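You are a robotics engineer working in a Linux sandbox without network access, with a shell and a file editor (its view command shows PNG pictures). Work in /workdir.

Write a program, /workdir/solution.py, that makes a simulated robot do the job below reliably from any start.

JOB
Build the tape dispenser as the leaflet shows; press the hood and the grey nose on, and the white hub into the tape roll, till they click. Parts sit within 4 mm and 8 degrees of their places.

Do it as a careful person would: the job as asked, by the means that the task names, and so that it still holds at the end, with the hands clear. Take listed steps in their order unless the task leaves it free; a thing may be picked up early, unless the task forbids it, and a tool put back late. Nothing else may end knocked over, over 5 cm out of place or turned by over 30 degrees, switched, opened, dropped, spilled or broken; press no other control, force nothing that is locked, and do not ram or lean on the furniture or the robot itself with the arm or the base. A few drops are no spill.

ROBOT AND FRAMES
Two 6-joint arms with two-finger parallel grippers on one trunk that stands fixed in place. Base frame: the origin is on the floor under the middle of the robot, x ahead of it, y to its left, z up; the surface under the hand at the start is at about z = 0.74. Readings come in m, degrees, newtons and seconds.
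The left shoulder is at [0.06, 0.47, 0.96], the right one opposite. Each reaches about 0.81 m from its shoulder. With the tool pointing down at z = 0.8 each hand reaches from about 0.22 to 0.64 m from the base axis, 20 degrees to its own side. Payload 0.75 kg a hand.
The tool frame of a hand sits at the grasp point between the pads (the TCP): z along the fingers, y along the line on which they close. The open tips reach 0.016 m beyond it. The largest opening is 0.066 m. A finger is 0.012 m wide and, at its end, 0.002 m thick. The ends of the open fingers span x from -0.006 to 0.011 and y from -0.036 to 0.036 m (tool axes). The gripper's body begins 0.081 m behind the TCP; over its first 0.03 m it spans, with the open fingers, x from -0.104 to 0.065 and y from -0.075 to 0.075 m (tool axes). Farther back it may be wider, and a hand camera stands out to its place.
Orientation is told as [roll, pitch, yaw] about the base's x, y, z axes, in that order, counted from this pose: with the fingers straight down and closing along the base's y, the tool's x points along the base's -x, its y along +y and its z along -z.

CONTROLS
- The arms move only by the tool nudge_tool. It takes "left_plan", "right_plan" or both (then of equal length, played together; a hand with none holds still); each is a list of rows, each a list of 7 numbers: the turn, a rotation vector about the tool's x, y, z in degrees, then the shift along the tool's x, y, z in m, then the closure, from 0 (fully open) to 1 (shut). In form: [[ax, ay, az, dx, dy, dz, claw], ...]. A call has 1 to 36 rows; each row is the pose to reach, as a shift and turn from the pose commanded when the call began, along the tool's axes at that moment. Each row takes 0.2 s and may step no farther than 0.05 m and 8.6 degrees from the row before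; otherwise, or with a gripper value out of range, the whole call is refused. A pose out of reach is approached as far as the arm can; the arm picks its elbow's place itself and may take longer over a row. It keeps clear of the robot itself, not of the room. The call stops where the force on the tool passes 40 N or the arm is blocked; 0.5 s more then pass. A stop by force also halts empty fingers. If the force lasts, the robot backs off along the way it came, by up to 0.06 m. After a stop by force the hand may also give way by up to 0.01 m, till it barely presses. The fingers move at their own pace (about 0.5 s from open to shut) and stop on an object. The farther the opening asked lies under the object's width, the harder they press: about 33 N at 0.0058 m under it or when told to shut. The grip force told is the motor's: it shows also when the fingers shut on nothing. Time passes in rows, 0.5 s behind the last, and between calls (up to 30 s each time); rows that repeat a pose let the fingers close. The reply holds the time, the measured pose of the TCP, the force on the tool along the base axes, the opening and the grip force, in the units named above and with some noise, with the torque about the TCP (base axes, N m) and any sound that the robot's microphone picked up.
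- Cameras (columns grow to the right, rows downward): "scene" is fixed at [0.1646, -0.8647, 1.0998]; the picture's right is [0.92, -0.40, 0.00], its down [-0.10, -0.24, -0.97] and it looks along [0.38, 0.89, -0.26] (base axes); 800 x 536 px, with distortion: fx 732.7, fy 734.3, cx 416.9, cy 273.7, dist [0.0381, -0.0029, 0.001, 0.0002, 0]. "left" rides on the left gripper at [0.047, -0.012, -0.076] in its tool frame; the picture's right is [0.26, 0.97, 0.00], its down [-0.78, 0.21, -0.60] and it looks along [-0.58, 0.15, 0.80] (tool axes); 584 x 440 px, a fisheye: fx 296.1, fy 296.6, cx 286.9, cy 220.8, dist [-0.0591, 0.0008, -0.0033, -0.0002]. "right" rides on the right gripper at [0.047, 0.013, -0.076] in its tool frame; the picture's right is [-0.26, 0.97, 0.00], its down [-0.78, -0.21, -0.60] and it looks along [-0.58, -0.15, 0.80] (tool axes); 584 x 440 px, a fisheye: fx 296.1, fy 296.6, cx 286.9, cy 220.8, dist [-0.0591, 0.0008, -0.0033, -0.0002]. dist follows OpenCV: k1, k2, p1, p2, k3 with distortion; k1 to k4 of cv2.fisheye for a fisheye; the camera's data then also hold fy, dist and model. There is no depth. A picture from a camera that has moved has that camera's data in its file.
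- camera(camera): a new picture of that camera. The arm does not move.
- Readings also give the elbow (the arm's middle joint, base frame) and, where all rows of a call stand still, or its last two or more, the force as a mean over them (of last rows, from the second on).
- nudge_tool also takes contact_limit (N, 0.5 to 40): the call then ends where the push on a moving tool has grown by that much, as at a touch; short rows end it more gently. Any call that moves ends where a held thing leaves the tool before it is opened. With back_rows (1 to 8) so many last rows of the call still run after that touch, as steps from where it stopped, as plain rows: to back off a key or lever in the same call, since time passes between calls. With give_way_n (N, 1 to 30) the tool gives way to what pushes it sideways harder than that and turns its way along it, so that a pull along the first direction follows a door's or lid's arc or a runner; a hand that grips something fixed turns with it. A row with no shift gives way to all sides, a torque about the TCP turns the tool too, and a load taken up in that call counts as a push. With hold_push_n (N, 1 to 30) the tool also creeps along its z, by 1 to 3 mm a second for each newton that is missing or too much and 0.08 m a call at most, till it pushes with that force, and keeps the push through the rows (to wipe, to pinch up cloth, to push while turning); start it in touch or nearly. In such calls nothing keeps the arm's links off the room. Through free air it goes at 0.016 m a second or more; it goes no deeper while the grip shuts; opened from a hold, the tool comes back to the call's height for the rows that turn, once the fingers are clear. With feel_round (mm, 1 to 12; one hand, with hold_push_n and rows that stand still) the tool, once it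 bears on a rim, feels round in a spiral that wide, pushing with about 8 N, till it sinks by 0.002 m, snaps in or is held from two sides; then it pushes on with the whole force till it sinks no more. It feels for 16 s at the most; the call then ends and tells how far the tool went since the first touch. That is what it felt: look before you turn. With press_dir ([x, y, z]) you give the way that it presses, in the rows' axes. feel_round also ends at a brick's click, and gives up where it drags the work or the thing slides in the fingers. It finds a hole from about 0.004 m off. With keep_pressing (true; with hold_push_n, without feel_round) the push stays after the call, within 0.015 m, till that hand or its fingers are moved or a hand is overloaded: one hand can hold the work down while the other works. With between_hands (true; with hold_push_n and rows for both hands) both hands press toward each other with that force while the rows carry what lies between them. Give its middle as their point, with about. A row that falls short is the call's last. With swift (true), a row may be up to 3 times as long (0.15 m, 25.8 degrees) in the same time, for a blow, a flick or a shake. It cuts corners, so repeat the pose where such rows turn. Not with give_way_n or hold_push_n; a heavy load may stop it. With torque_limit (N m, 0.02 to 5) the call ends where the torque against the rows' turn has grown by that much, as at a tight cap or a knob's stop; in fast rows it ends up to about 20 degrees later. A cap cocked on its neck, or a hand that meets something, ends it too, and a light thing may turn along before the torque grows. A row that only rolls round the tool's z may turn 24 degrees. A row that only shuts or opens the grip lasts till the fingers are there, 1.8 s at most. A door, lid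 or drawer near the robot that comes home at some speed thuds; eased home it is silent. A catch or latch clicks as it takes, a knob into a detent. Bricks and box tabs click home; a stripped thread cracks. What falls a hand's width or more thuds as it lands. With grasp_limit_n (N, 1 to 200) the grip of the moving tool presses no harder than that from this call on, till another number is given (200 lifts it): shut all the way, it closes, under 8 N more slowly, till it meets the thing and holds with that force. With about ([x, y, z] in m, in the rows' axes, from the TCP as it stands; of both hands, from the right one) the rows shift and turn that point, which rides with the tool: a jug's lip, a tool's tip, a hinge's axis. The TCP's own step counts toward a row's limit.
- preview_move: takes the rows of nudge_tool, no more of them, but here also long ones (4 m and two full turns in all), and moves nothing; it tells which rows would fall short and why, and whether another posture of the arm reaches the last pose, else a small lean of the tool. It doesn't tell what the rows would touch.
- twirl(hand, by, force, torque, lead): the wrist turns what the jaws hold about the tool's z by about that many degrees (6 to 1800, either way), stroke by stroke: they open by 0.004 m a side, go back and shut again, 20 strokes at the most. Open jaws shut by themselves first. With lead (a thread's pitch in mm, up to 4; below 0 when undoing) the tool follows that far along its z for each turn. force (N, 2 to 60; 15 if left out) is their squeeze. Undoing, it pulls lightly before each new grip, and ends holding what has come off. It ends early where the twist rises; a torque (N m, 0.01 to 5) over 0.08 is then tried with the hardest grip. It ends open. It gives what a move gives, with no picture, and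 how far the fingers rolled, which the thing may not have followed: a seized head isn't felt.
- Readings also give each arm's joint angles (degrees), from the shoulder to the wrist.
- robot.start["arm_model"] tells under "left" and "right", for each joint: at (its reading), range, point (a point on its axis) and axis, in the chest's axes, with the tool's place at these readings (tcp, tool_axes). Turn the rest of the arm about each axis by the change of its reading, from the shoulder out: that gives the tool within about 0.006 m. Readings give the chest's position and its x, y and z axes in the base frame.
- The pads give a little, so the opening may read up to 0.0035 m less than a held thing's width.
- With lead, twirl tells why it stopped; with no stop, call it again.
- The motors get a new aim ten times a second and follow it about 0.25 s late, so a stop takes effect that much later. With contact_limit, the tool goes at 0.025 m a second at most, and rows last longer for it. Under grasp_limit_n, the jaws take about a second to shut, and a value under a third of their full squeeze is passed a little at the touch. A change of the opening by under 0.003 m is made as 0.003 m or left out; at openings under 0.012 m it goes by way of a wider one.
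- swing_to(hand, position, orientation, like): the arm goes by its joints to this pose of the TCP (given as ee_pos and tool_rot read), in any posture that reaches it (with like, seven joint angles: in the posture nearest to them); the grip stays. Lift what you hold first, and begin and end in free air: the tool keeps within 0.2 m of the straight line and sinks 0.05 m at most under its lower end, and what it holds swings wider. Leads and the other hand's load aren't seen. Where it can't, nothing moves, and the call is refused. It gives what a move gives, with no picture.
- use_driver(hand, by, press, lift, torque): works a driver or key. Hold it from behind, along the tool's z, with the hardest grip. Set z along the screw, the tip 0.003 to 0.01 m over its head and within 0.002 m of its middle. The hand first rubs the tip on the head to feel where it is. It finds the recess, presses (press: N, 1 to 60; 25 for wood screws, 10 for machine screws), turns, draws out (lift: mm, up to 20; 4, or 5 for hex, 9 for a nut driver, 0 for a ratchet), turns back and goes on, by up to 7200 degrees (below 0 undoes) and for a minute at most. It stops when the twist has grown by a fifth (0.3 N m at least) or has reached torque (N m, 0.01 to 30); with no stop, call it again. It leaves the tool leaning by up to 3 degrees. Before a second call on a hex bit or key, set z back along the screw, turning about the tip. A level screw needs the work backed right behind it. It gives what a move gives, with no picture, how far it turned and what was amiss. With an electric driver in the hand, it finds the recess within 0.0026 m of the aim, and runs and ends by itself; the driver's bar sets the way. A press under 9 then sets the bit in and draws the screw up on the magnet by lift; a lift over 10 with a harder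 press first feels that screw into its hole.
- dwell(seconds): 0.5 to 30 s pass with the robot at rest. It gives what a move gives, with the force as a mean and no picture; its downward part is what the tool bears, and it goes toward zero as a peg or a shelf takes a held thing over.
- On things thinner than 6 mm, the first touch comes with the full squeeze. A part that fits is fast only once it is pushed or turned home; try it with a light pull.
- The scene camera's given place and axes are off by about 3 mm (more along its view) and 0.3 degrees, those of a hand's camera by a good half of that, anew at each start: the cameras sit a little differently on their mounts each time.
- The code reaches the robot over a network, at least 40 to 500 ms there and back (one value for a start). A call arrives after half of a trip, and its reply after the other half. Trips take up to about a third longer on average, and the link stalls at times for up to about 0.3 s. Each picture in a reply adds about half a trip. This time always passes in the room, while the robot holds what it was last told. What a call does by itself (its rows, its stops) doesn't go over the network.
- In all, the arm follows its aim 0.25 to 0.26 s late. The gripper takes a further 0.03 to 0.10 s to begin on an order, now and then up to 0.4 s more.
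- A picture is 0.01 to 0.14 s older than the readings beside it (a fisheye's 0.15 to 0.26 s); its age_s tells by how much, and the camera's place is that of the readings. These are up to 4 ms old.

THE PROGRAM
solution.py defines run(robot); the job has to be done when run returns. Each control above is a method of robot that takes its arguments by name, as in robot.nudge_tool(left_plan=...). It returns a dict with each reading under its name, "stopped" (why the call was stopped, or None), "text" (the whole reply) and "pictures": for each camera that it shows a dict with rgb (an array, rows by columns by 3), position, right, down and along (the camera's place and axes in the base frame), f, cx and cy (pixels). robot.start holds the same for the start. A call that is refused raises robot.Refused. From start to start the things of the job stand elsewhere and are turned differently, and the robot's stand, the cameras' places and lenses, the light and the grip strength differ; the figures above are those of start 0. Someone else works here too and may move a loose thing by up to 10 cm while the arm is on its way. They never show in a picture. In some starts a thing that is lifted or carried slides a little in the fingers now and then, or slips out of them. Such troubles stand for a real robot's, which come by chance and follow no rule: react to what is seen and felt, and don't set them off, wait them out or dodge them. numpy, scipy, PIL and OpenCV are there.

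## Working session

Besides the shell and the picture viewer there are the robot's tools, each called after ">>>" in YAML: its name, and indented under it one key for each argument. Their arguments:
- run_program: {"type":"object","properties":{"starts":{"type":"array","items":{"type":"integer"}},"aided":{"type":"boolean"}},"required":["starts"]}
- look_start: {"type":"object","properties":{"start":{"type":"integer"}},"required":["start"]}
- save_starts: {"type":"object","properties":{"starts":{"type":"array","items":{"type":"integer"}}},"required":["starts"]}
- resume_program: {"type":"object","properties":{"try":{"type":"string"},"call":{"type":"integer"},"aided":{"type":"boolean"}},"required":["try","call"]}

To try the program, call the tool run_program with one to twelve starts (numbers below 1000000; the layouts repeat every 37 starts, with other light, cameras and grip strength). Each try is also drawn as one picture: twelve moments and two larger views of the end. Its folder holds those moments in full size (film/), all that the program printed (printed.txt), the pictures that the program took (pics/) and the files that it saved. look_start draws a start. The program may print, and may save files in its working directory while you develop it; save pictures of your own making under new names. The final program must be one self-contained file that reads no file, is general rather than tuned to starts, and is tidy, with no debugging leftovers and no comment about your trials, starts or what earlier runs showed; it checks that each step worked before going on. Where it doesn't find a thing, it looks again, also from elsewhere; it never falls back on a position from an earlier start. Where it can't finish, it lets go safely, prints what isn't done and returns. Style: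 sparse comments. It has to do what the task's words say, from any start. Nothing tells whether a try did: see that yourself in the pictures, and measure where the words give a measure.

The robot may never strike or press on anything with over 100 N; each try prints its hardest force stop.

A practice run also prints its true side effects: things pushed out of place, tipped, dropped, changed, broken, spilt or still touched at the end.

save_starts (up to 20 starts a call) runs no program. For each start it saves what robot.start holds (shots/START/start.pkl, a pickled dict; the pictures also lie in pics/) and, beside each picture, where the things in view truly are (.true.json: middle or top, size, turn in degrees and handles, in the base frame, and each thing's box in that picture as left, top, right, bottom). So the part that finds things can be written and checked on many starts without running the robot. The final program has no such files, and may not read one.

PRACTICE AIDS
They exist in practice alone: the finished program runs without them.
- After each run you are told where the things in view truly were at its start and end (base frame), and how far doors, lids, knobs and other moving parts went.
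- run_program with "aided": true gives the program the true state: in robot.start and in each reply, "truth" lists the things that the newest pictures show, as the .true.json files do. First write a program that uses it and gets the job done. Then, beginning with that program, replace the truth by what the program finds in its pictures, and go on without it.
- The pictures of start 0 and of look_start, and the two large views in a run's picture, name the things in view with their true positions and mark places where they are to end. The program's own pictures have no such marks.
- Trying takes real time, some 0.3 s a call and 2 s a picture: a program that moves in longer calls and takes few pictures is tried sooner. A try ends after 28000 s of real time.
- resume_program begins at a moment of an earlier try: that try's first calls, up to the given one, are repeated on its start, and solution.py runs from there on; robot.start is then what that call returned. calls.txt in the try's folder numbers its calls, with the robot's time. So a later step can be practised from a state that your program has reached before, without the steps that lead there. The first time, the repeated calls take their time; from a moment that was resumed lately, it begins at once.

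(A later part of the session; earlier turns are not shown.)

```bash
cd /workdir && cat src/c_vision.py
```

```text
# ---------------------------------------------------------------- pictures

ON_A_LEVEL = np.array([1, 1, 0.03, 0.03, 0.03, 1])
PLAY = spread(0.7 * ON_A_LEVEL[:3], 0.35 * ON_A_LEVEL[3:])


class View:
    """A picture, with its lens and the pose of its camera."""

    def __init__(self, picture):
        self.focal = np.array([picture["f"], picture.get("fy", picture["f"])])
        self.middle = np.array([picture["cx"], picture["cy"]])
        self.dist = np.r_[np.array(picture.get("dist", []), float), np.zeros(5)][:5]
        self.fisheye = picture.get("model") == "fisheye"
        u, _, vt = np.linalg.svd(np.array([picture["right"], picture["down"], picture["along"]]).T)
        self.told = pose(picture["position"], u @ vt)
        self.pose = self.told
        self.rgb = np.asarray(picture["rgb"])[..., :3].astype(np.float32)
        self.size = np.array(self.rgb.shape[1::-1])
        self.hiding, self.others, self.located, self.arm = [], [], False, None
        self.balance = WOOD_TINT

    def project(self, P):
        """Pixels of points that are given in the camera's frame."""
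        k = self.dist
        if self.fisheye:
            r = np.hypot(P[..., 0], P[..., 1]) + 1e-12
            a = np.minimum(np.arctan2(r, P[..., 2]), 1.45)
            a2 = a * a
            scale = a * (1 + a2 * (k[0] + a2 * (k[1] + a2 * (k[2] + a2 * k[3])))) / r
            return P[..., :2] * scale[..., None] * self.focal + self.middle
        x, y = (np.clip(P[..., i] / np.maximum(P[..., 2], 1e-6), -1.5, 1.5) for i in (0, 1))
        r2 = x * x + y * y
        s = 1 + r2 * (k[0] + r2 * (k[1] + r2 * k[4]))
        bent = np.stack([x * s + 2 * k[2] * x * y + k[3] * (r2 + 2 * x * x),
                         y * s + k[2] * (r2 + 2 * y * y) + 2 * k[3] * x * y], -1)
        return bent * self.focal + self.middle

    def pixels(self, P):
        return self.project(apply(inv(self.pose), P))

    def rays(self, uv):
        K = np.array([[self.focal[0], 0, self.middle[0]], [0, self.focal[1], self.middle[1]], [0, 0, 1]])
        uv = np.ascontiguousarray(uv, float).reshape(-1, 1, 2)
        xy = cv2.fisheye.undistortPoints(uv, K, self.dist[:4]) if self.fisheye else cv2.undistortPoints(uv, K, self.dist)
        return unit(np.c_[xy[:, 0], np.ones(len(xy))]) @ self.pose[:3, :3].T

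    def covers(self, uv, margin=3):
        inside = np.all((uv > margin) & (uv < self.size - 1 - margin), axis=-1)
        if self.fisheye:
            inside &= np.linalg.norm(uv - self.middle, axis=-1) < 0.98 * self.focal[0] - margin
        return inside

    def sharpness(self, distance):
        return np.clip(self.focal[0] / distance / 500 - 1, 0, 1)

    def meets(self, uv, things):
        """What the pixels should show, with the hand that carries the camera."""
        return cast(self.pose[:3, 3], self.rays(uv), [*things, *((s, self.pose @ T) for s, T in self.hiding)])

    def set_balance(self, things):
        uv = np.mgrid[8:self.size[0]:16, 8:self.size[1]:16].reshape(2, -1).T.astype(float)
        uv = uv[self.covers(uv, 10)]
        tint = tints(self.sample(uv[self.meets(uv, things)[2] == WOOD]))
        tint = tint[np.abs(tint[:, 1] - WOOD_TINT[1]) < 0.25]
        if len(tint) > 12:
            self.balance = np.median(tint, 0)

    def colour_match(self, points, paints, poses):
        """How well painted points agree with the picture, under each of many poses."""
        tint = tints(cv2.GaussianBlur(self.rgb, (0, 0), 1)) - self.balance
        seen_from = (inv(self.pose) @ poses).astype(np.float32)
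        score = np.zeros(len(poses))
        for paint in np.unique(paints):
            P = points[paints == paint].astype(np.float32) @ seen_from[:, :3, :3].transpose(0, 2, 1) + seen_from[:, None, :3, 3]
            uv = self.project(P)
            like = cv2.GaussianBlur(looks_like(tint, paint).astype(np.float32) ** 2, (0, 0), 2)
            score += np.where(self.covers(uv), self.sample(uv, like), 0.25).mean(1)
        return score

    def strangeness(self, things):
        """Maps, a third in size: how far off the things should show, how unlike them the picture looks, and its tint."""
        uv = np.mgrid[1:self.size[1]:3, 1:self.size[0]:3][::-1].transpose(1, 2, 0).astype(float)
        depth, paint, inside = np.zeros(uv.shape[:2], np.float32), np.zeros(uv.shape[:2], np.uint8), self.covers(uv, 8)
        depth[inside], _, paint[inside], _ = self.meets(uv[inside], things)
        tint = (tints(self.sample(uv, cv2.blur(self.rgb, (3, 3)))) - self.balance).astype(np.float32)
        odd = cv2.erode((1 - looks_like(tint, paint)).astype(np.float32), np.ones((2, 2)))
        for ground in (WOOD, TABLE):
            bare = paint == ground
            weight = (bare * looks_like(tint, ground) ** 2).astype(np.float32)
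            for _ in range(3):
                usual = cv2.GaussianBlur(tint * weight[..., None], (0, 0), 12) / (cv2.GaussianBlur(weight, (0, 0), 12)[..., None] + 1e-9)
                off = (((tint - usual) / np.float32([0.25, 0.12, 0.1])) ** 2).sum(-1)
                weight = bare / (1 + off) ** 2
            odd[bare] = (off / (1 + off))[bare]
        return cv2.erode(depth * (paint > HIDDEN), np.ones((2, 2))), odd, tint

    def edge_field(self, paint, blur):
        """A map of the edges beside a paint: how plain they are, times the cosine and sine of twice their angle."""
        dx, dy = (cv2.Sobel(self.rgb, -1, *order, scale=0.25) for order in ((1, 0), (0, 1)))
        xx, yy, xy = ((a * b).sum(2) for a, b in ((dx, dx), (dy, dy), (dx, dy)))
        slope, like = xx + yy + 1e-6, looks_like(tints(cv2.blur(self.rgb, (2, 2))) - self.balance, paint).astype(np.float32)
        merit = cv2.dilate(like, np.ones((5, 5))) / (slope + (self.rgb.mean(2) * 0.06 + 5) ** 2) * slope / cv2.dilate(slope, np.ones((3, 3)))
        return cv2.GaussianBlur(np.dstack([(yy - xx) * merit, -2 * xy * merit]), (0, 0), blur) * np.float32(1.25 * blur)

    def sketch_match(self, sketches, paint, places, tolerance):
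        """How well each sketch of a thing's edges agrees with the picture, when set at each of many places."""
        uv, sight = self.pixels(places), (places - self.pose[:3, 3]).astype(np.float32)
        J = np.stack([(self.pixels(places + axis * MM) - uv) / MM for axis in (X, Y, Z)], 1).astype(np.float32)
        field = self.edge_field(paint, max(1, tolerance * self.focal[0] / np.percentile(np.linalg.norm(sight, axis=1), 25)))
        scores = []
        for edges in sketches:
            front1, front2 = sight @ edges[:, 6:9].T < 0, sight @ edges[:, 9:12].T < 0
            weight = (front1 != front2) + np.float32(0.5) * (front1 & front2)
            cos, sin = np.moveaxis(self.sample(uv[:, None].astype(np.float32) + edges[:, :3] @ J, field), -1, 0)
            a, b = np.moveaxis(edges[:, 3:6] @ J, -1, 0)
            length = np.hypot(a, b) + 1e-9
            scores.append((weight * np.minimum(((a * a - b * b) * cos + 2 * a * b * sin) / length, 0.7 * length)).sum(1) / (weight * length).sum(1))
        return np.array(scores).T

    def unrest(self, place, radius, things):
        """How much the colour varies, round a place, within each face that the things should show."""
        grid = np.mgrid[-1:1:36j, -1:1:36j].reshape(2, -1).T
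        uv = self.pixels(place) + grid[np.hypot(*grid.T) < 1] * radius * self.focal[0] / np.linalg.norm(place - self.pose[:3, 3])
        uv = uv[self.covers(uv)]
        _, normal, paint, _ = self.meets(uv, things)
        face = np.unique(np.c_[paint, np.rint(1.5 * normal)].astype(int), axis=0, return_inverse=True)[1].ravel()
        tint = tints(self.sample(uv)) / (0.15, 0.1, 0.06)
        usual = np.array([np.median(tint[face == k], 0) for k in range(face.max() + 1)])
        off = ((tint - usual[face]) ** 2).sum(1)
        return (off / (1 + off))[paint > HIDDEN].sum() / len(grid)

    def sample(self, uv, image=None):
        image = self.rgb if image is None else image
        flat = uv.reshape(-1, 2).astype(np.float32)
        padded = np.zeros((len(flat) // 1024 * 1024 + 1024, 2), np.float32)
        padded[:len(flat)] = flat
        out = cv2.remap(image, padded.reshape(-1, 1024, 2), None, cv2.INTER_LINEAR, borderMode=cv2.BORDER_REPLICATE)
        return out.reshape(len(padded), -1)[:len(flat)].reshape(uv.shape[:-1] + image.shape[2:])


def cast(origin, rays, things):
    """Depth, normal, paint and index of what each ray meets first among (shape, pose) pairs."""
    depth, normal = np.full(len(rays), 9.0), np.zeros((len(rays), 3))
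    paint, which = np.full(len(rays), ANY), np.full(len(rays), -1)
    for index, (shape, T) in enumerate(things):
        R = T[:3, :3]
        o, d = (origin - T[:3, 3]) @ R, rays @ R
        to = shape.centres - o
        tangent2 = (to * to).sum(1) - shape.radii ** 2
        near = d @ to.T >= np.where(tangent2 > 0, np.sqrt(np.abs(tangent2)), -9)
        for k in np.flatnonzero(near.any(0)):
            rows = np.flatnonzero(near[:, k])
            t, n = shape.solids[k].cast(o, d[rows])
            nearer = t < depth[rows]
            rows = rows[nearer]
            depth[rows], normal[rows] = t[nearer], n[nearer] @ R.T
            paint[rows], which[rows] = shape.solids[k].paint, index
    return depth, normal, paint, which


def painted_points(things, direction, low, high, each=40):
    """Some points of each paint that the things show to rays along the direction, within a box."""
    rng = np.random.default_rng(0)
    origin = (np.array(low) + high) / 2 * MM - 5 * np.array(direction)
    rays = unit(rng.uniform(low, high, (20000, 3)) * MM - origin)
    depth, _, paint, _ = cast(origin, rays, things)
    rows = np.concatenate([np.flatnonzero(paint == p)[:each] for p in np.unique(paint[paint > HIDDEN])])
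    return origin + rays[rows] * depth[rows, None], paint[rows]


def flat_poses(xs, ys, yaws, z):
    """A grid of poses, from ranges in mm and degrees."""
    turns = np.array([pose(R=rot(Z * a * DEG)) for a in np.arange(*yaws)])
    places = np.array([(x, y, z) for x in np.arange(*xs) for y in np.arange(*ys)]) * MM
    poses = np.tile(turns, (len(places), 1, 1, 1))
    poses[..., :3, 3] = places[:, None]
    return poses.reshape(-1, 4, 4)


class Contour:
    """The points of the things' edges that a view should show."""

    def __init__(self, view, things, others=(), step=4.0):
        eye = view.pose[:3, 3]
        rows = np.vstack([np.c_[apply(T, s.edges[:, :3]), (s.edges[:, 3:12].reshape(-1, 3) @ T[:3, :3].T).reshape(-1, 9),
                                s.edges[:, 12], np.full(len(s.edges), k)] for k, (s, T) in enumerate(things)])
        sight = rows[:, :3] - eye
        front1, front2 = ((rows[:, k:k + 3] * sight).sum(1) < 0 for k in (6, 9))
        crease = (rows[:, 6:9] * rows[:, 9:12]).sum(1) < 0.9
        rows = rows[(front1 != front2) | (front1 & crease)]
        uv = view.pixels(rows[:, :3])
        run = view.pixels(rows[:, :3] + rows[:, 3:6]) - uv
        length = np.linalg.norm(run, axis=1) * view.covers(uv)
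        keep = np.diff(np.floor(np.cumsum(length) / step), prepend=0) > 0
        rows, uv, along = rows[keep], uv[keep], unit(run[keep])
        across = np.c_[-along[:, 1], along[:, 0]]
        self.count = 0
        if not len(rows):
            return
        P = rows[:, :3]
        beside = uv + np.array([-2.0, -0.3, 0.3, 2.0])[:, None, None] * across
        rays, met = view.rays(beside), view.meets(beside, [*things, *others])
        depth, normal, paint, which = (m.reshape((4, len(P)) + m.shape[1:]) for m in met)
        off = ((eye + rays.reshape(4, -1, 3) * depth[..., None] - P) * normal).sum(2)

        def same(a, b):
            return (paint[a] == paint[b]) & ((which[a] < 0) | (((normal[a] * normal[b]).sum(1) > 0.9) & (np.abs(off[a] - off[b]) < 0.8 * MM)))

        distance = np.linalg.norm(P - eye, axis=1)
        own = (which[1:3] == rows[:, 13]) & (np.abs(off[1:3]) < 0.3 * MM)
        free = own | (depth[1:3] > distance - 1.5 * MM)
        keep = own.any(0) & free.all(0) & ~same(1, 2) & (paint != HIDDEN).all(0)
        clean = same(0, 1) & same(2, 3)

        # A bevelled edge shows a little inside the sharp one.
        n1, n2, bevel = rows[:, 6:9], rows[:, 9:12], rows[:, 12:13]
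        mid = unit(n1 + n2)
        grazing = unit(np.cross(rows[:, 3:6], P - eye))
        grazing *= np.sign((grazing * mid).sum(1))[:, None]
        outline = ~own.all(0) | (((n1 * (P - eye)).sum(1) < 0) != ((n2 * (P - eye)).sum(1) < 0))
        P = P + bevel * (np.where(outline[:, None], grazing, mid) - mid / (mid * n1).sum(1, keepdims=True))
        blur = np.where(outline, 0.1, 0.6) * bevel[:, 0] * view.focal[0] / distance

        self.count = int(keep.sum())
        self.points, self.along, self.across = P[keep], along[keep], across[keep]
        self.uv = view.pixels(self.points)
        self.paints = np.c_[np.where(clean, paint[1], paint[0]), np.where(clean, paint[2], paint[3])][keep]
        self.noise = np.hypot(np.where(clean, 0.4, 1.0), blur)[keep]
        self.owner = rows[keep, 13].astype(int)
        self.outline = outline[keep]
        self.view = view

    def jacobian(self, pivot):
        """Pixels across the edge for each part of a step of the things."""
        g = np.stack([((self.view.pixels(self.points + 1e-5 * a) - self.uv) * self.across).sum(1) / 1e-5 for a in (X, Y, Z)], 1)
        return np.c_[g, np.cross(self.points - pivot, g)]

    def find(self, reach):
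        """Looks across each edge: offsets and merits of the likely matches."""
        s = np.arange(-reach - 3, reach + 4.0)
        lines = self.uv[:, None] + s[:, None] * self.across[:, None]
        colour = sum(self.view.sample(lines + t * self.along[:, None]) for t in (-1.2, 0, 1.2)) / 3
        slope = np.linalg.norm(colour[:, 2:] - colour[:, :-2], axis=2)
        a, b, c = slope[:, 1:-3], slope[:, 2:-2], slope[:, 3:-1]
        offset = s[3:-3] + np.clip(0.5 * (a - c) / np.minimum(a - 2 * b + c, -1e-6), -0.5, 0.5)
        contrast = b / (colour[:, 3:-3].mean(2) * 0.06 + 5)
        merit = np.where((b >= a) & (b > c) & self.view.covers(lines[:, 3:-3]), contrast ** 2 / (1 + contrast ** 2), 0)
        tint = tints(colour) - self.view.balance
        merit *= looks_like(tint[:, :-6], self.paints[:, :1]) * looks_like(tint[:, 6:], self.paints[:, 1:])
        return offset, merit


def tints(rgb):
    """Log brightness, blue against red, green against both."""
    r, g, b = np.moveaxis(np.log(rgb + 8), -1, 0)
    return np.stack([(r + g + b) / 3, b - r, g - (r + b) / 2], -1)


def looks_like(tint, paint):
    beyond = np.maximum(np.maximum(TINTS[paint, 0] - tint, tint - TINTS[paint, 1]), 0) / TINT_DOUBT
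    return 1 / (1 + (beyond ** 2).sum(-1))


def match(offset, merit, J, noise, cov, prior_step, rng):
    """The step that lays the edges on their matches, its covariance, and each edge's support."""
    reach = offset.shape[1] // 2
    blur = max(1.0, reach / 6)
    starts = [np.zeros(len(cov))]
    if reach > 4:
        table = cv2.GaussianBlur(merit.astype(np.float32), (2 * int(3 * blur) + 1, 1), blur) * blur * 2.5
        table = np.pad(np.log1p(np.minimum(table, 1) * 3), ((0, 0), (1, 1)))
        some = rng.permutation(len(J))[:250]
        root = np.linalg.cholesky(cov)
        draws = rng.normal(size=(1500, len(cov))) * rng.uniform(0.3, 1.3, (1500, 1))
        steps = prior_step + draws @ root.T
        columns = np.clip(np.rint(steps @ J[some].T).astype(int) + reach + 1, 0, 2 * reach + 2)
        starts += list(steps[np.argsort(-table[some, columns].sum(1))[:5]])
    best = np.argsort(-merit, axis=1)[:, :5]
    offset, merit = np.take_along_axis(offset, best, 1), np.take_along_axis(merit, best, 1)
    known = np.linalg.inv(cov)
    results = []
    for step in starts:
        for width in np.r_[np.geomspace(1.5 * blur, 0.4, 9), 0.3, 0.3]:
            variance = noise ** 2 + width ** 2
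            residual = offset - (J @ step)[:, None]
            like = merit * np.exp(-0.5 * residual ** 2 / variance[:, None])
            share = like / (like.sum(1, keepdims=True) + 0.15)
            info = (J * (0.25 * share.sum(1) / variance)[:, None]).T @ J + known
            step = step + np.linalg.solve(info, J.T @ (0.25 * (share * residual).sum(1) / variance) + known @ (prior_step - step))
        score = 0.25 * np.log1p(like.sum(1) / 0.15).sum() - 0.5 * (step - prior_step) @ known @ (step - prior_step)
        results.append((score, step, np.linalg.inv(info), like.max(1)))
    return max(results, key=lambda r: r[0])[1:]


class Fit:
    """Fits things, as one rigid group, to views. The prior is a covariance of a step about the pivot.
    So many of the first things as are loose may also slide together against the rest."""

    def __init__(self, views, things, others, cov, pivot, step=4.0, rounds=3, loose=0):
        self.move, self.slide, self.cov, self.quality, self.count = HERE, HERE, cov, 0.0, 0
        rng = np.random.default_rng(0)
        prior = block_diag(cov, PLAY) if loose else cov
        for turn in range(rounds):
            moved = [(shape, self.move @ (self.slide if k < loose else HERE) @ T) for k, (shape, T) in enumerate(things)]
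            contours = [c for c in (Contour(v, moved, others, step) for v in views) if c.count]
            if sum(c.count for c in contours) < 8:
                self.quality, self.count = 0.0, 0
                return
            centre = apply(self.move, pivot)
            J, home = np.vstack([c.jacobian(centre) for c in contours]), difference(HERE, self.move, centre)
            if loose:
                J = np.c_[J, np.vstack([c.jacobian(self.move[:3, 3]) * (c.owner < loose)[:, None] for c in contours])]
                home = np.r_[home, difference(HERE, self.slide, np.zeros(3))]
            doubt = np.sqrt(np.percentile(((J @ prior) * J).sum(1), 80))
            reach = int(np.clip(2.5 * doubt / 2.5 ** turn + 3, 4, 30)) if turn < rounds - 1 else 4
            offset, merit = (np.vstack(part) for part in zip(*(c.find(reach) for c in contours)))
            change, left, support = match(offset, merit, J, np.concatenate([c.noise for c in contours]), prior, home, rng)
            self.move, self.cov = motion(change[:6], centre) @ self.move, left[:6, :6]
            if loose:
                self.slide = motion(change[6:], np.zeros(3)) @ self.slide
            self.count, self.quality = len(J), float(support.mean())
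```

```bash
cd /workdir && cat src/g_bench.py
```

```text
# ---------------------------------------------------------------- the bench: where things are

GOOD_FIT = 0.45
GROUND = [(TABLE_TOP, HERE), (BOARD, HERE), (HOLDERS, HERE)]


def peaks(scores, places, apart, count):
    """Indices of the best scores whose places lie apart."""
    chosen, scores = [], np.array(scores, float)
    while len(chosen) < count and np.isfinite(scores.max()):
        chosen.append(scores.argmax())
        scores[np.linalg.norm(places - places[chosen[-1]], axis=1) < apart] = -np.inf
    return chosen


def nearest(P, things, within):
    """The least distance from points to the things, up to a limit."""
    best = within
    for shape, T in things:
        local = apply(inv(T), P)
        local = local[np.all((local > shape.low - best) & (local < shape.high + best), axis=1)]
        if len(local):
            best = min(best, shape.distance(local, max(best, MM)).min())
    return best


def hover_height(shape, T):
    """How far the shape is above the board and the table."""
    P = apply(T, np.vstack([shape.points, shape.edges[::2, :3]]))
    return np.minimum(BOARD.solids[0].distance(P), P[:, 2] - TABLE_LEVEL).min()


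def resting(kind, R, place):
    T = kind.lying(R, *place[:2], 0)
    for _ in range(3):
        T = shifted(T, -Z * hover_height(kind.shape, T))
    return T


def leans_at(place, radius):
    """The turns by which a thing may lean at a place, as it lies over the board's edge."""
    beyond = np.abs(place[:2] - (-0.04, 0)) - (0.14, 0.32)
    k = beyond.argmax()
    outward = np.eye(3)[k] * np.sign(place[k])
    return [UPRIGHT] + [rot(np.cross(Z, outward) * np.arcsin(min(0.45, 7.5 * MM / radius)))] * int(-6 * MM < beyond[k] < radius)


def nose_marks(T, views):
    """How plainly the views show the seam round the nose, and its socket in that one face and in no other."""
    u, v = np.mgrid[-0.8:0.8:81j, -0.7:0.7:11j][..., None]
    slopes = np.c_[u.ravel(), v.ravel(), np.ones(u.size)]
    total, weights = 0.0, 0.3
    for view, out in itertools.product(views, (X, -X, Y, -Y, Z, -Z)):
        up = X if out[2] else Z
        P = apply(T, (out + u * up + v * np.cross(up, out)) * NOSE.high)
        uv, sight = view.pixels(P), view.pose[:3, 3] - P[40, 5]
        facing = unit(sight) @ T[:3, :3] @ out
        if facing > 0.3 and view.covers(uv).all() and (view.meets(uv[::40, ::5].reshape(-1, 2), [])[2] == ANY).all():
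            shade = tints(view.sample(uv))[..., 0]
            rough = np.var(shade.ravel() - slopes @ np.linalg.lstsq(slopes, shade.ravel(), rcond=None)[0])
            seam = 0 if out[2] else np.abs(shade.mean(1) - gaussian_filter1d(shade.mean(1), 4))[48:61].max() ** 2
            weight = facing * min(1.0, view.focal[0] / np.linalg.norm(sight) / 2000) ** 2
            total += weight * (seam / (seam + 0.02 ** 2) + rough / (rough + 0.1 ** 2) * (1 if out[2] < 0 else -1))
            weights += weight
    return total / weights


def level(T, height=0.0):
    return pose(np.r_[T[:2, 3], height], about_z(np.arctan2(T[1, 0], T[0, 0])))


class Bench:
    def __init__(self, robot):
        self.robot, self.kinds = robot, kinds()
        k = self.kinds
        self.weights, self.hood, self.nose = [Part("weight", k["weight"]) for _ in range(2)], Part("hood", k["hood"]), Part("nose", k["nose"])
        self.roller = Part("roller", k["roller"], at(-120, -65.3, 11))
        self.plates = [Part("side plate", k["plate"], at(x, 220, 43)) for x in (34, -14)]
        self.hub, self.roll = Part("hub", k["hub"], at(-115, 70, 29)), Part("tape roll", k["roll"], at(-115, 210, 30))
        self.base, self.wheel, self.roll.sure = Part("base", k["base"], HERE), Part("hub with the roll", k["wheel"]), False
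        self.parts = [self.base, *self.weights, self.hood, self.nose, self.roller, *self.plates, self.hub, self.roll]
        self.built, self.leaflet, self.arms, self.furniture = [self.base], None, [], []
        self.scene = None
        self.marks = painted_points(self.things(), -Z, (-210, -350, 0), (130, 350, 0), 30)

    def things(self, *without):
        """All that is known to stand on the table, beginning with what is built."""
        parts = self.built + [p for p in self.parts if p not in self.built]
        return [(p.shape, p.pose) for p in parts if p.pose is not None and p.grip is None and p not in without] + GROUND

    def clutter(self, but=None):
        """What may be in the way of a view or a hand, besides the things."""
        found = list(self.furniture)
        for arm in self.arms:
            if arm is not but:
                found += [(HAND, arm.tool), *fingers(arm.gap, arm.tool)] + ([(arm.held.shape, arm.tool @ arm.held.grip)] if arm.held else [])
        return found

    def find_board(self, scene):
        """The work frame in the robot's frame, or None."""
        poses = flat_poses((330, 680, 10), (-250, 260, 10), (-20, 21, 4), 749)
        scene.pose = scene.told
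        for k in peaks(scene.colour_match(*self.marks, poses), poses[:, :3, 3], 0.03, 3):
            scene.pose = inv(poses[k]) @ scene.told
            scene.set_balance(self.things())
            fit = Fit([scene], self.things(), [], spread((12, 12, 2), (0.3, 0.3, 3)), np.zeros(3), rounds=4)
            if fit.quality > GOOD_FIT:
                scene.pose = inv(fit.move) @ scene.pose
                return level(poses[k] @ fit.move, poses[k][2, 3])
        return None

    def find_leaflet(self, views):
        marks = painted_points([(LEAFLET, HERE)], X, (0, -210, 0), (0, 20, 100), 50)
        poses = flat_poses((90, 300, 8), (-250, 260, 8), (-30, 31, 5), -9)
        fits = []
        for k in peaks(sum(v.colour_match(*marks, poses) for v in views), poses[:, :3, 3], 0.025, 5):
            fit = Fit(views, [(LEAFLET, poses[k])], self.things(), spread(12 * ON_A_LEVEL[:3], 5 * ON_A_LEVEL[3:]), apply(poses[k], -0.1 * Y), rounds=4)
            fits.append((fit.quality, k, fit.move @ poses[k]))
            if fit.quality > 0.62:
                break
        quality, _, place = max(fits)
        if quality > GOOD_FIT:
            self.leaflet = place
            self.furniture.append((LEAFLET_STAND, place))

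    def locate(self, arm, view):
        """Finds from the things in a hand's picture where its camera truly is. Tells whether it could."""
        things, others, tcp = self.things(), self.clutter(arm), arm.tool[:3, 3]
        view.set_balance(things)
        guess, doubt = view.pose, 3 * arm.tool_doubt() + spread(1, 0.2)
        fit = Fit([view], things, others, doubt, tcp, rounds=4 if doubt[3, 3] > DEG ** 2 else 3, loose=len(self.built))
        if fit.quality < 0.55:
            draws = np.random.default_rng(0).multivariate_normal(np.zeros(6), doubt + spread(4, 1), 1500)
            moves = np.array([motion(step, tcp) for step in draws])
            view.pose = inv(moves[view.colour_match(*self.marks, moves).argmax()]) @ guess
            second = Fit([view], things, others, spread(5, 1.5), tcp, rounds=4, loose=len(self.built))
            fit, view.pose = (second, view.pose) if second.quality > fit.quality + 0.08 else (fit, guess)
        view.located = fit.quality > GOOD_FIT and fit.count > 60
        if view.located:
            view.pose = inv(fit.move) @ view.pose
            view.set_balance(things)
            for part in self.built:
                part.pose = level(fit.slide) @ part.pose
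            arm.learn(view.pose @ inv(arm.mount), fit.cov + spread(0.15, 0.04))
            arm.balance = view.balance
        view.others, view.fit = others, fit
        return view.located

    def look(self, arm):
        view = arm.picture()
        self.locate(arm, view)
        return view

    def look_on(self):
        """A new picture of the scene camera."""
        view = View(self.robot.camera(camera="scene")["pictures"]["scene"])
        view.pose, view.balance, view.others = self.scene.pose, self.scene.balance, self.clutter()
        view.pose = inv(Fit([view], self.things(), view.others, spread(2, 0.3), np.zeros(3)).move) @ view.pose
        return view

    def align_camera(self, arm, views):
        """Corrects the camera's place on the hand by where the open fingers show."""
        if not views:
            return
        poses = [v.pose for v in views]
        for view in views:
            view.pose, view.hiding = arm.told_mount, []
        fit = Fit(views, fingers(FULL_GAP), [], spread(1.8, 0.18), arm.told_mount[:3, 3])
        if fit.quality > 0.3:
            arm.mount = inv(fit.move) @ arm.told_mount
        for view, T in zip(views, poses):
            view.pose, view.hiding = T, fingers(FULL_GAP, inv(arm.mount))

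    def fit_part(self, part, place, views, cov, rounds=3):
        fit = Fit(views, [(part.shape, place)], self.things(part) + self.furniture, cov, apply(place, part.kind.middle), step=2.5, rounds=rounds)
        fit.pose = part.kind.spun_like(fit.move @ place, place)
        return fit

    def fit_grip(self, arm, view, shift, turn):
        """Measures how the held part sits in the fingers: within so many mm and degrees as before, or slid. Gives the fit's quality."""
        part, tool = arm.held, view.pose @ inv(arm.mount)
        axes, place, view.hiding = np.kron(np.eye(2), tool[:3, :3]), tool @ part.grip, view.hiding[:2]
        fit, slid = (Fit([view], [(part.shape, place)], self.things() + view.others, axes @ cov @ axes.T, apply(tool, TIP), 2.5, rounds)
                     for cov, rounds in ((spread(shift, turn), 3), (spread((4, 1, 4), (2, part.kind.twist, 2)), 4)))
        fit = slid if slid.quality > fit.quality + 0.06 and slid.quality * slid.count > 1.1 * fit.quality * fit.count else fit
        trace('  grip', round(fit.quality, 2), fit.count, 'SLID' * (fit is slid), fmt(difference(inv(tool) @ fit.move @ place, part.grip, TIP)), 'loc', round(view.fit.quality, 2), 'gap', arm.gap)  # DEV
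        if fit.quality > 0.3:
            part.grip = part.kind.spun_like(inv(tool) @ fit.move @ place, part.grip)
        view.hiding = view.hiding + [(part.shape, inv(arm.mount) @ part.grip)]
        return fit.quality

    def lay_flat(self, part, fit, views):
        """Fits again on the level floor, if the part lies on it."""
        kind, R, middle = part.kind, fit.pose[:3, :3], apply(fit.pose, part.kind.middle)
        up = R @ (np.sign(R[2]) * (np.abs(R[2]) == np.abs(R[2]).max()))
        flat = resting(kind, rot(unit(np.cross(up, Z)) * angle_between(up, Z)) @ R, middle)
        props = [thing for thing in self.things(part) if thing[0] not in (BOARD, TABLE_TOP)]
        may_lean = len(leans_at(middle, kind.radius)) > 1 or nearest(apply(fit.pose, part.shape.edges[:, :3]), props, 2 * MM) < 2 * MM
        if angle_between(up, Z) > (7 if may_lean else 16) * DEG or abs(apply(flat, kind.middle)[2] - middle[2]) > 4 * MM:
            return fit
        second = self.fit_part(part, flat, views, spread((2, 2, 0.5), 3 * ON_A_LEVEL[3:]), 2)
        return second if second.quality > fit.quality - (0.035 if may_lean else 0.25) else fit

    def clearance(self, part, place):
        """How far the part would be from all other things."""
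        return nearest(apply(place, np.vstack([part.shape.points, part.shape.edges[::2, :3]])), self.things(part), 0.03)

    def dropped(self, part, place):
        """The part's pose, let straight down till it touches."""
        for _ in range(25):
            room = self.clearance(part, place)
            if room < 0.2 * MM:
                break
            place = shifted(place, -Z * room)
        return place

    def top_at(self, P, part):
        """The height of what would bear the part at each of some places."""
        rays = unit(P - 8 * Z)
        return np.maximum(8 + rays[:, 2] * cast(8 * Z, rays, self.things(part))[0], TABLE_LEVEL)

    def laid(self, part, R, place):
        """The part's pose, turned by R and resting at a place, be it on the floor or on another thing."""
        T, top = resting(part.kind, R, place), self.top_at(place[None], part)[0]
        return T if top < MM else self.dropped(part, shifted(T, Z * (top + 0.02)))

    def free_spots(self, part):
        """Places on the board where the part can stand, with the room round each."""
        spots = np.array([(x, y, 0) for x in range(-150, 90, 15) for y in range(-290, 300, 15)]) * MM
        ring = np.c_[circle(2 * part.kind.radius, sides=12), np.full(12, 4 * MM)]
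        things = [thing for thing in self.things(part) + self.furniture if thing[0] not in (BOARD, TABLE_TOP)]
        spots = spots[np.all(np.abs(spots[:, :2] - (-0.04, 0)) < np.array([0.135, 0.315]) - part.kind.radius, axis=1)]
        return spots, np.array([nearest(np.vstack([spot + ring, spot + ring * (0.4, 0.4, 1)]), things, 0.04) for spot in spots])

    def floor_grid(self, step):
        """Places on the table, so many mm apart, and the number of their rows."""
        xs, ys = np.arange(-244, 200, step) * MM, np.arange(-450, 420, step) * MM
        return np.stack(np.meshgrid(xs, ys, [0], indexing="ij"), -1).reshape(-1, 3), len(xs)

    def sight(self, view, P):
        """How well a view shows each of some places on the table, from 0 to 1."""
        uv = view.pixels(P)
        distance, inside = np.linalg.norm(P - view.pose[:3, 3], axis=1), view.covers(uv, 20)
        inside[inside] = view.meets(uv[inside], self.things() + view.others)[0] > distance[inside] - 0.03
        return inside * view.sharpness(distance)

    def suspects(self, part, views, count):
        """Places at which the views show the part's colour and outline, where nothing is known to be."""
        kind, (floor, rows) = part.kind, self.floor_grid(4)
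        spanned = cv2.getStructuringElement(cv2.MORPH_ELLIPSE, (1 + 2 * int(kind.radius / (14 * MM)),) * 2)
        floor[:, 2] = cv2.dilate(self.top_at(floor, part).reshape(rows, -1), spanned).ravel()
        P = floor + Z * 0.55 * min(kind.thickness, 0.026)
        colour, seen, sizes = 0.0, [], []
        for view in views:
            depth, odd, tint = view.strangeness(self.things(part) + view.others)
            uv, distance = view.pixels(P), np.linalg.norm(P - view.pose[:3, 3], axis=1)
            seen.append((view.sample((uv - 1) / 3, depth) > distance - 4 * MM) * view.covers(uv, 8))
            sizes.append(seen[-1] * np.minimum(view.focal[0] / distance / 1500, 1.5))
            colour += seen[-1] * np.sqrt(view.sample((uv - 1) / 3, (odd * looks_like(tint, kind.paint)).astype(np.float32)))
        colour = cv2.GaussianBlur(((colour / (0.3 + sum(seen))) ** 2).reshape(rows, -1), (0, 0), kind.radius / (14 * MM)).ravel()
        sketches = kind.sketches(kind.lying(about_z(a * DEG) @ R, 0, 0, 0) for R, period in kind.rests for a in range(0, period, 20))
        outline = np.zeros((len(P), len(sketches)))
        for view, size in zip(views, sizes):
            some = np.flatnonzero(size * (colour > 0.03))
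            if len(some):
                outline[some] += size[some, None] * view.sketch_match(sketches, kind.paint, floor[some], 1.7 * MM)
        score = outline.max(1) / (0.3 + sum(sizes)) * np.sqrt(colour + 0.15)
        return [P[k] for k in peaks(np.where(score > max(0.05, 0.4 * score.max()), score, -np.inf), P, 1.4 * kind.radius, count)]

    def tumbled(self, part, place, views):
        """Poses near a place, turned anyhow, at which the part's outline agrees best with the views."""
        kind, poses = part.kind, part.kind.tumbles()
        places, sketches = place + np.mgrid[-3:4, -3:4, -2:5].reshape(3, -1).T * kind.radius / 7, kind.sketches(poses)
        score = sum(view.sketch_match(sketches, kind.paint, places, kind.radius / 14) for view in views)
        return [shifted(poses[k], places[score[:, k].argmax()]) for k in np.argsort(-score.max(0))[:12]]

    def identify(self, part, place, views, likely=()):
        """The best fit of the part near a place, over the ways in which it can lie. None if the views don't show the place."""
        kind, things = part.kind, self.things(part) + self.furniture
        views = [v for v in views if v.covers(v.pixels(place), 8) and v.meets(v.pixels(place[None]), v.others)[2][0] == ANY]
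        views = sorted(views, key=lambda v: np.linalg.norm(v.pose[:3, 3] - place) / v.focal[0])[:4]
        if not views:
            return None

        def unrest(*more):
            return sum(v.unrest(place, 1.25 * kind.radius, [*more, *things]) for v in views)

        def ranked(guesses, cov, rounds):
            fits = [self.fit_part(part, T, views, cov, rounds) for T in guesses]
            for fit in fits:
                afloat = np.clip(50 * (abs(self.clearance(part, fit.pose)) - 1.2 * MM), 0, 0.5)
                fit.score = fit.quality + 1 - unrest((part.shape, fit.pose)) / bare - afloat
                fit.score += 0.8 * nose_marks(fit.pose, views) if part is self.nose else 0
            return sorted(fits, key=lambda f: -f.score)

        bare = unrest() + 1e-6
        guesses = [self.laid(part, lean @ about_z(a * DEG) @ R, place) for R, period in kind.rests for a in range(0, period, 30)
                   for lean in leans_at(place, kind.radius)]
        fits = ranked(guesses, spread((5, 5, 2), (5, 5, 10)), 1)[:8] + ranked(self.tumbled(part, place, views), spread(3, 8), 2)[:3]
        guesses = [f.pose for f in fits] + [T for T in likely if np.linalg.norm(apply(T, kind.middle) - place) < 0.04]
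        fits = ranked(guesses, spread(3, 6), 3)
        turned = [self.laid(part, fits[0].pose[:3, :3] @ R, apply(fits[0].pose, kind.middle)) for R in LOOKALIKES]
        best, *others = sorted(fits + ranked(turned, spread(2.5, 5), 3), key=lambda f: -f.score)
        fit = self.lay_flat(part, best, views)
        fit.score, fit.lead = best.score, best.score - max([0, *(f.score for f in others if kind.turn_between(f.pose, best.pose) > 25 * DEG)])
        return fit
```

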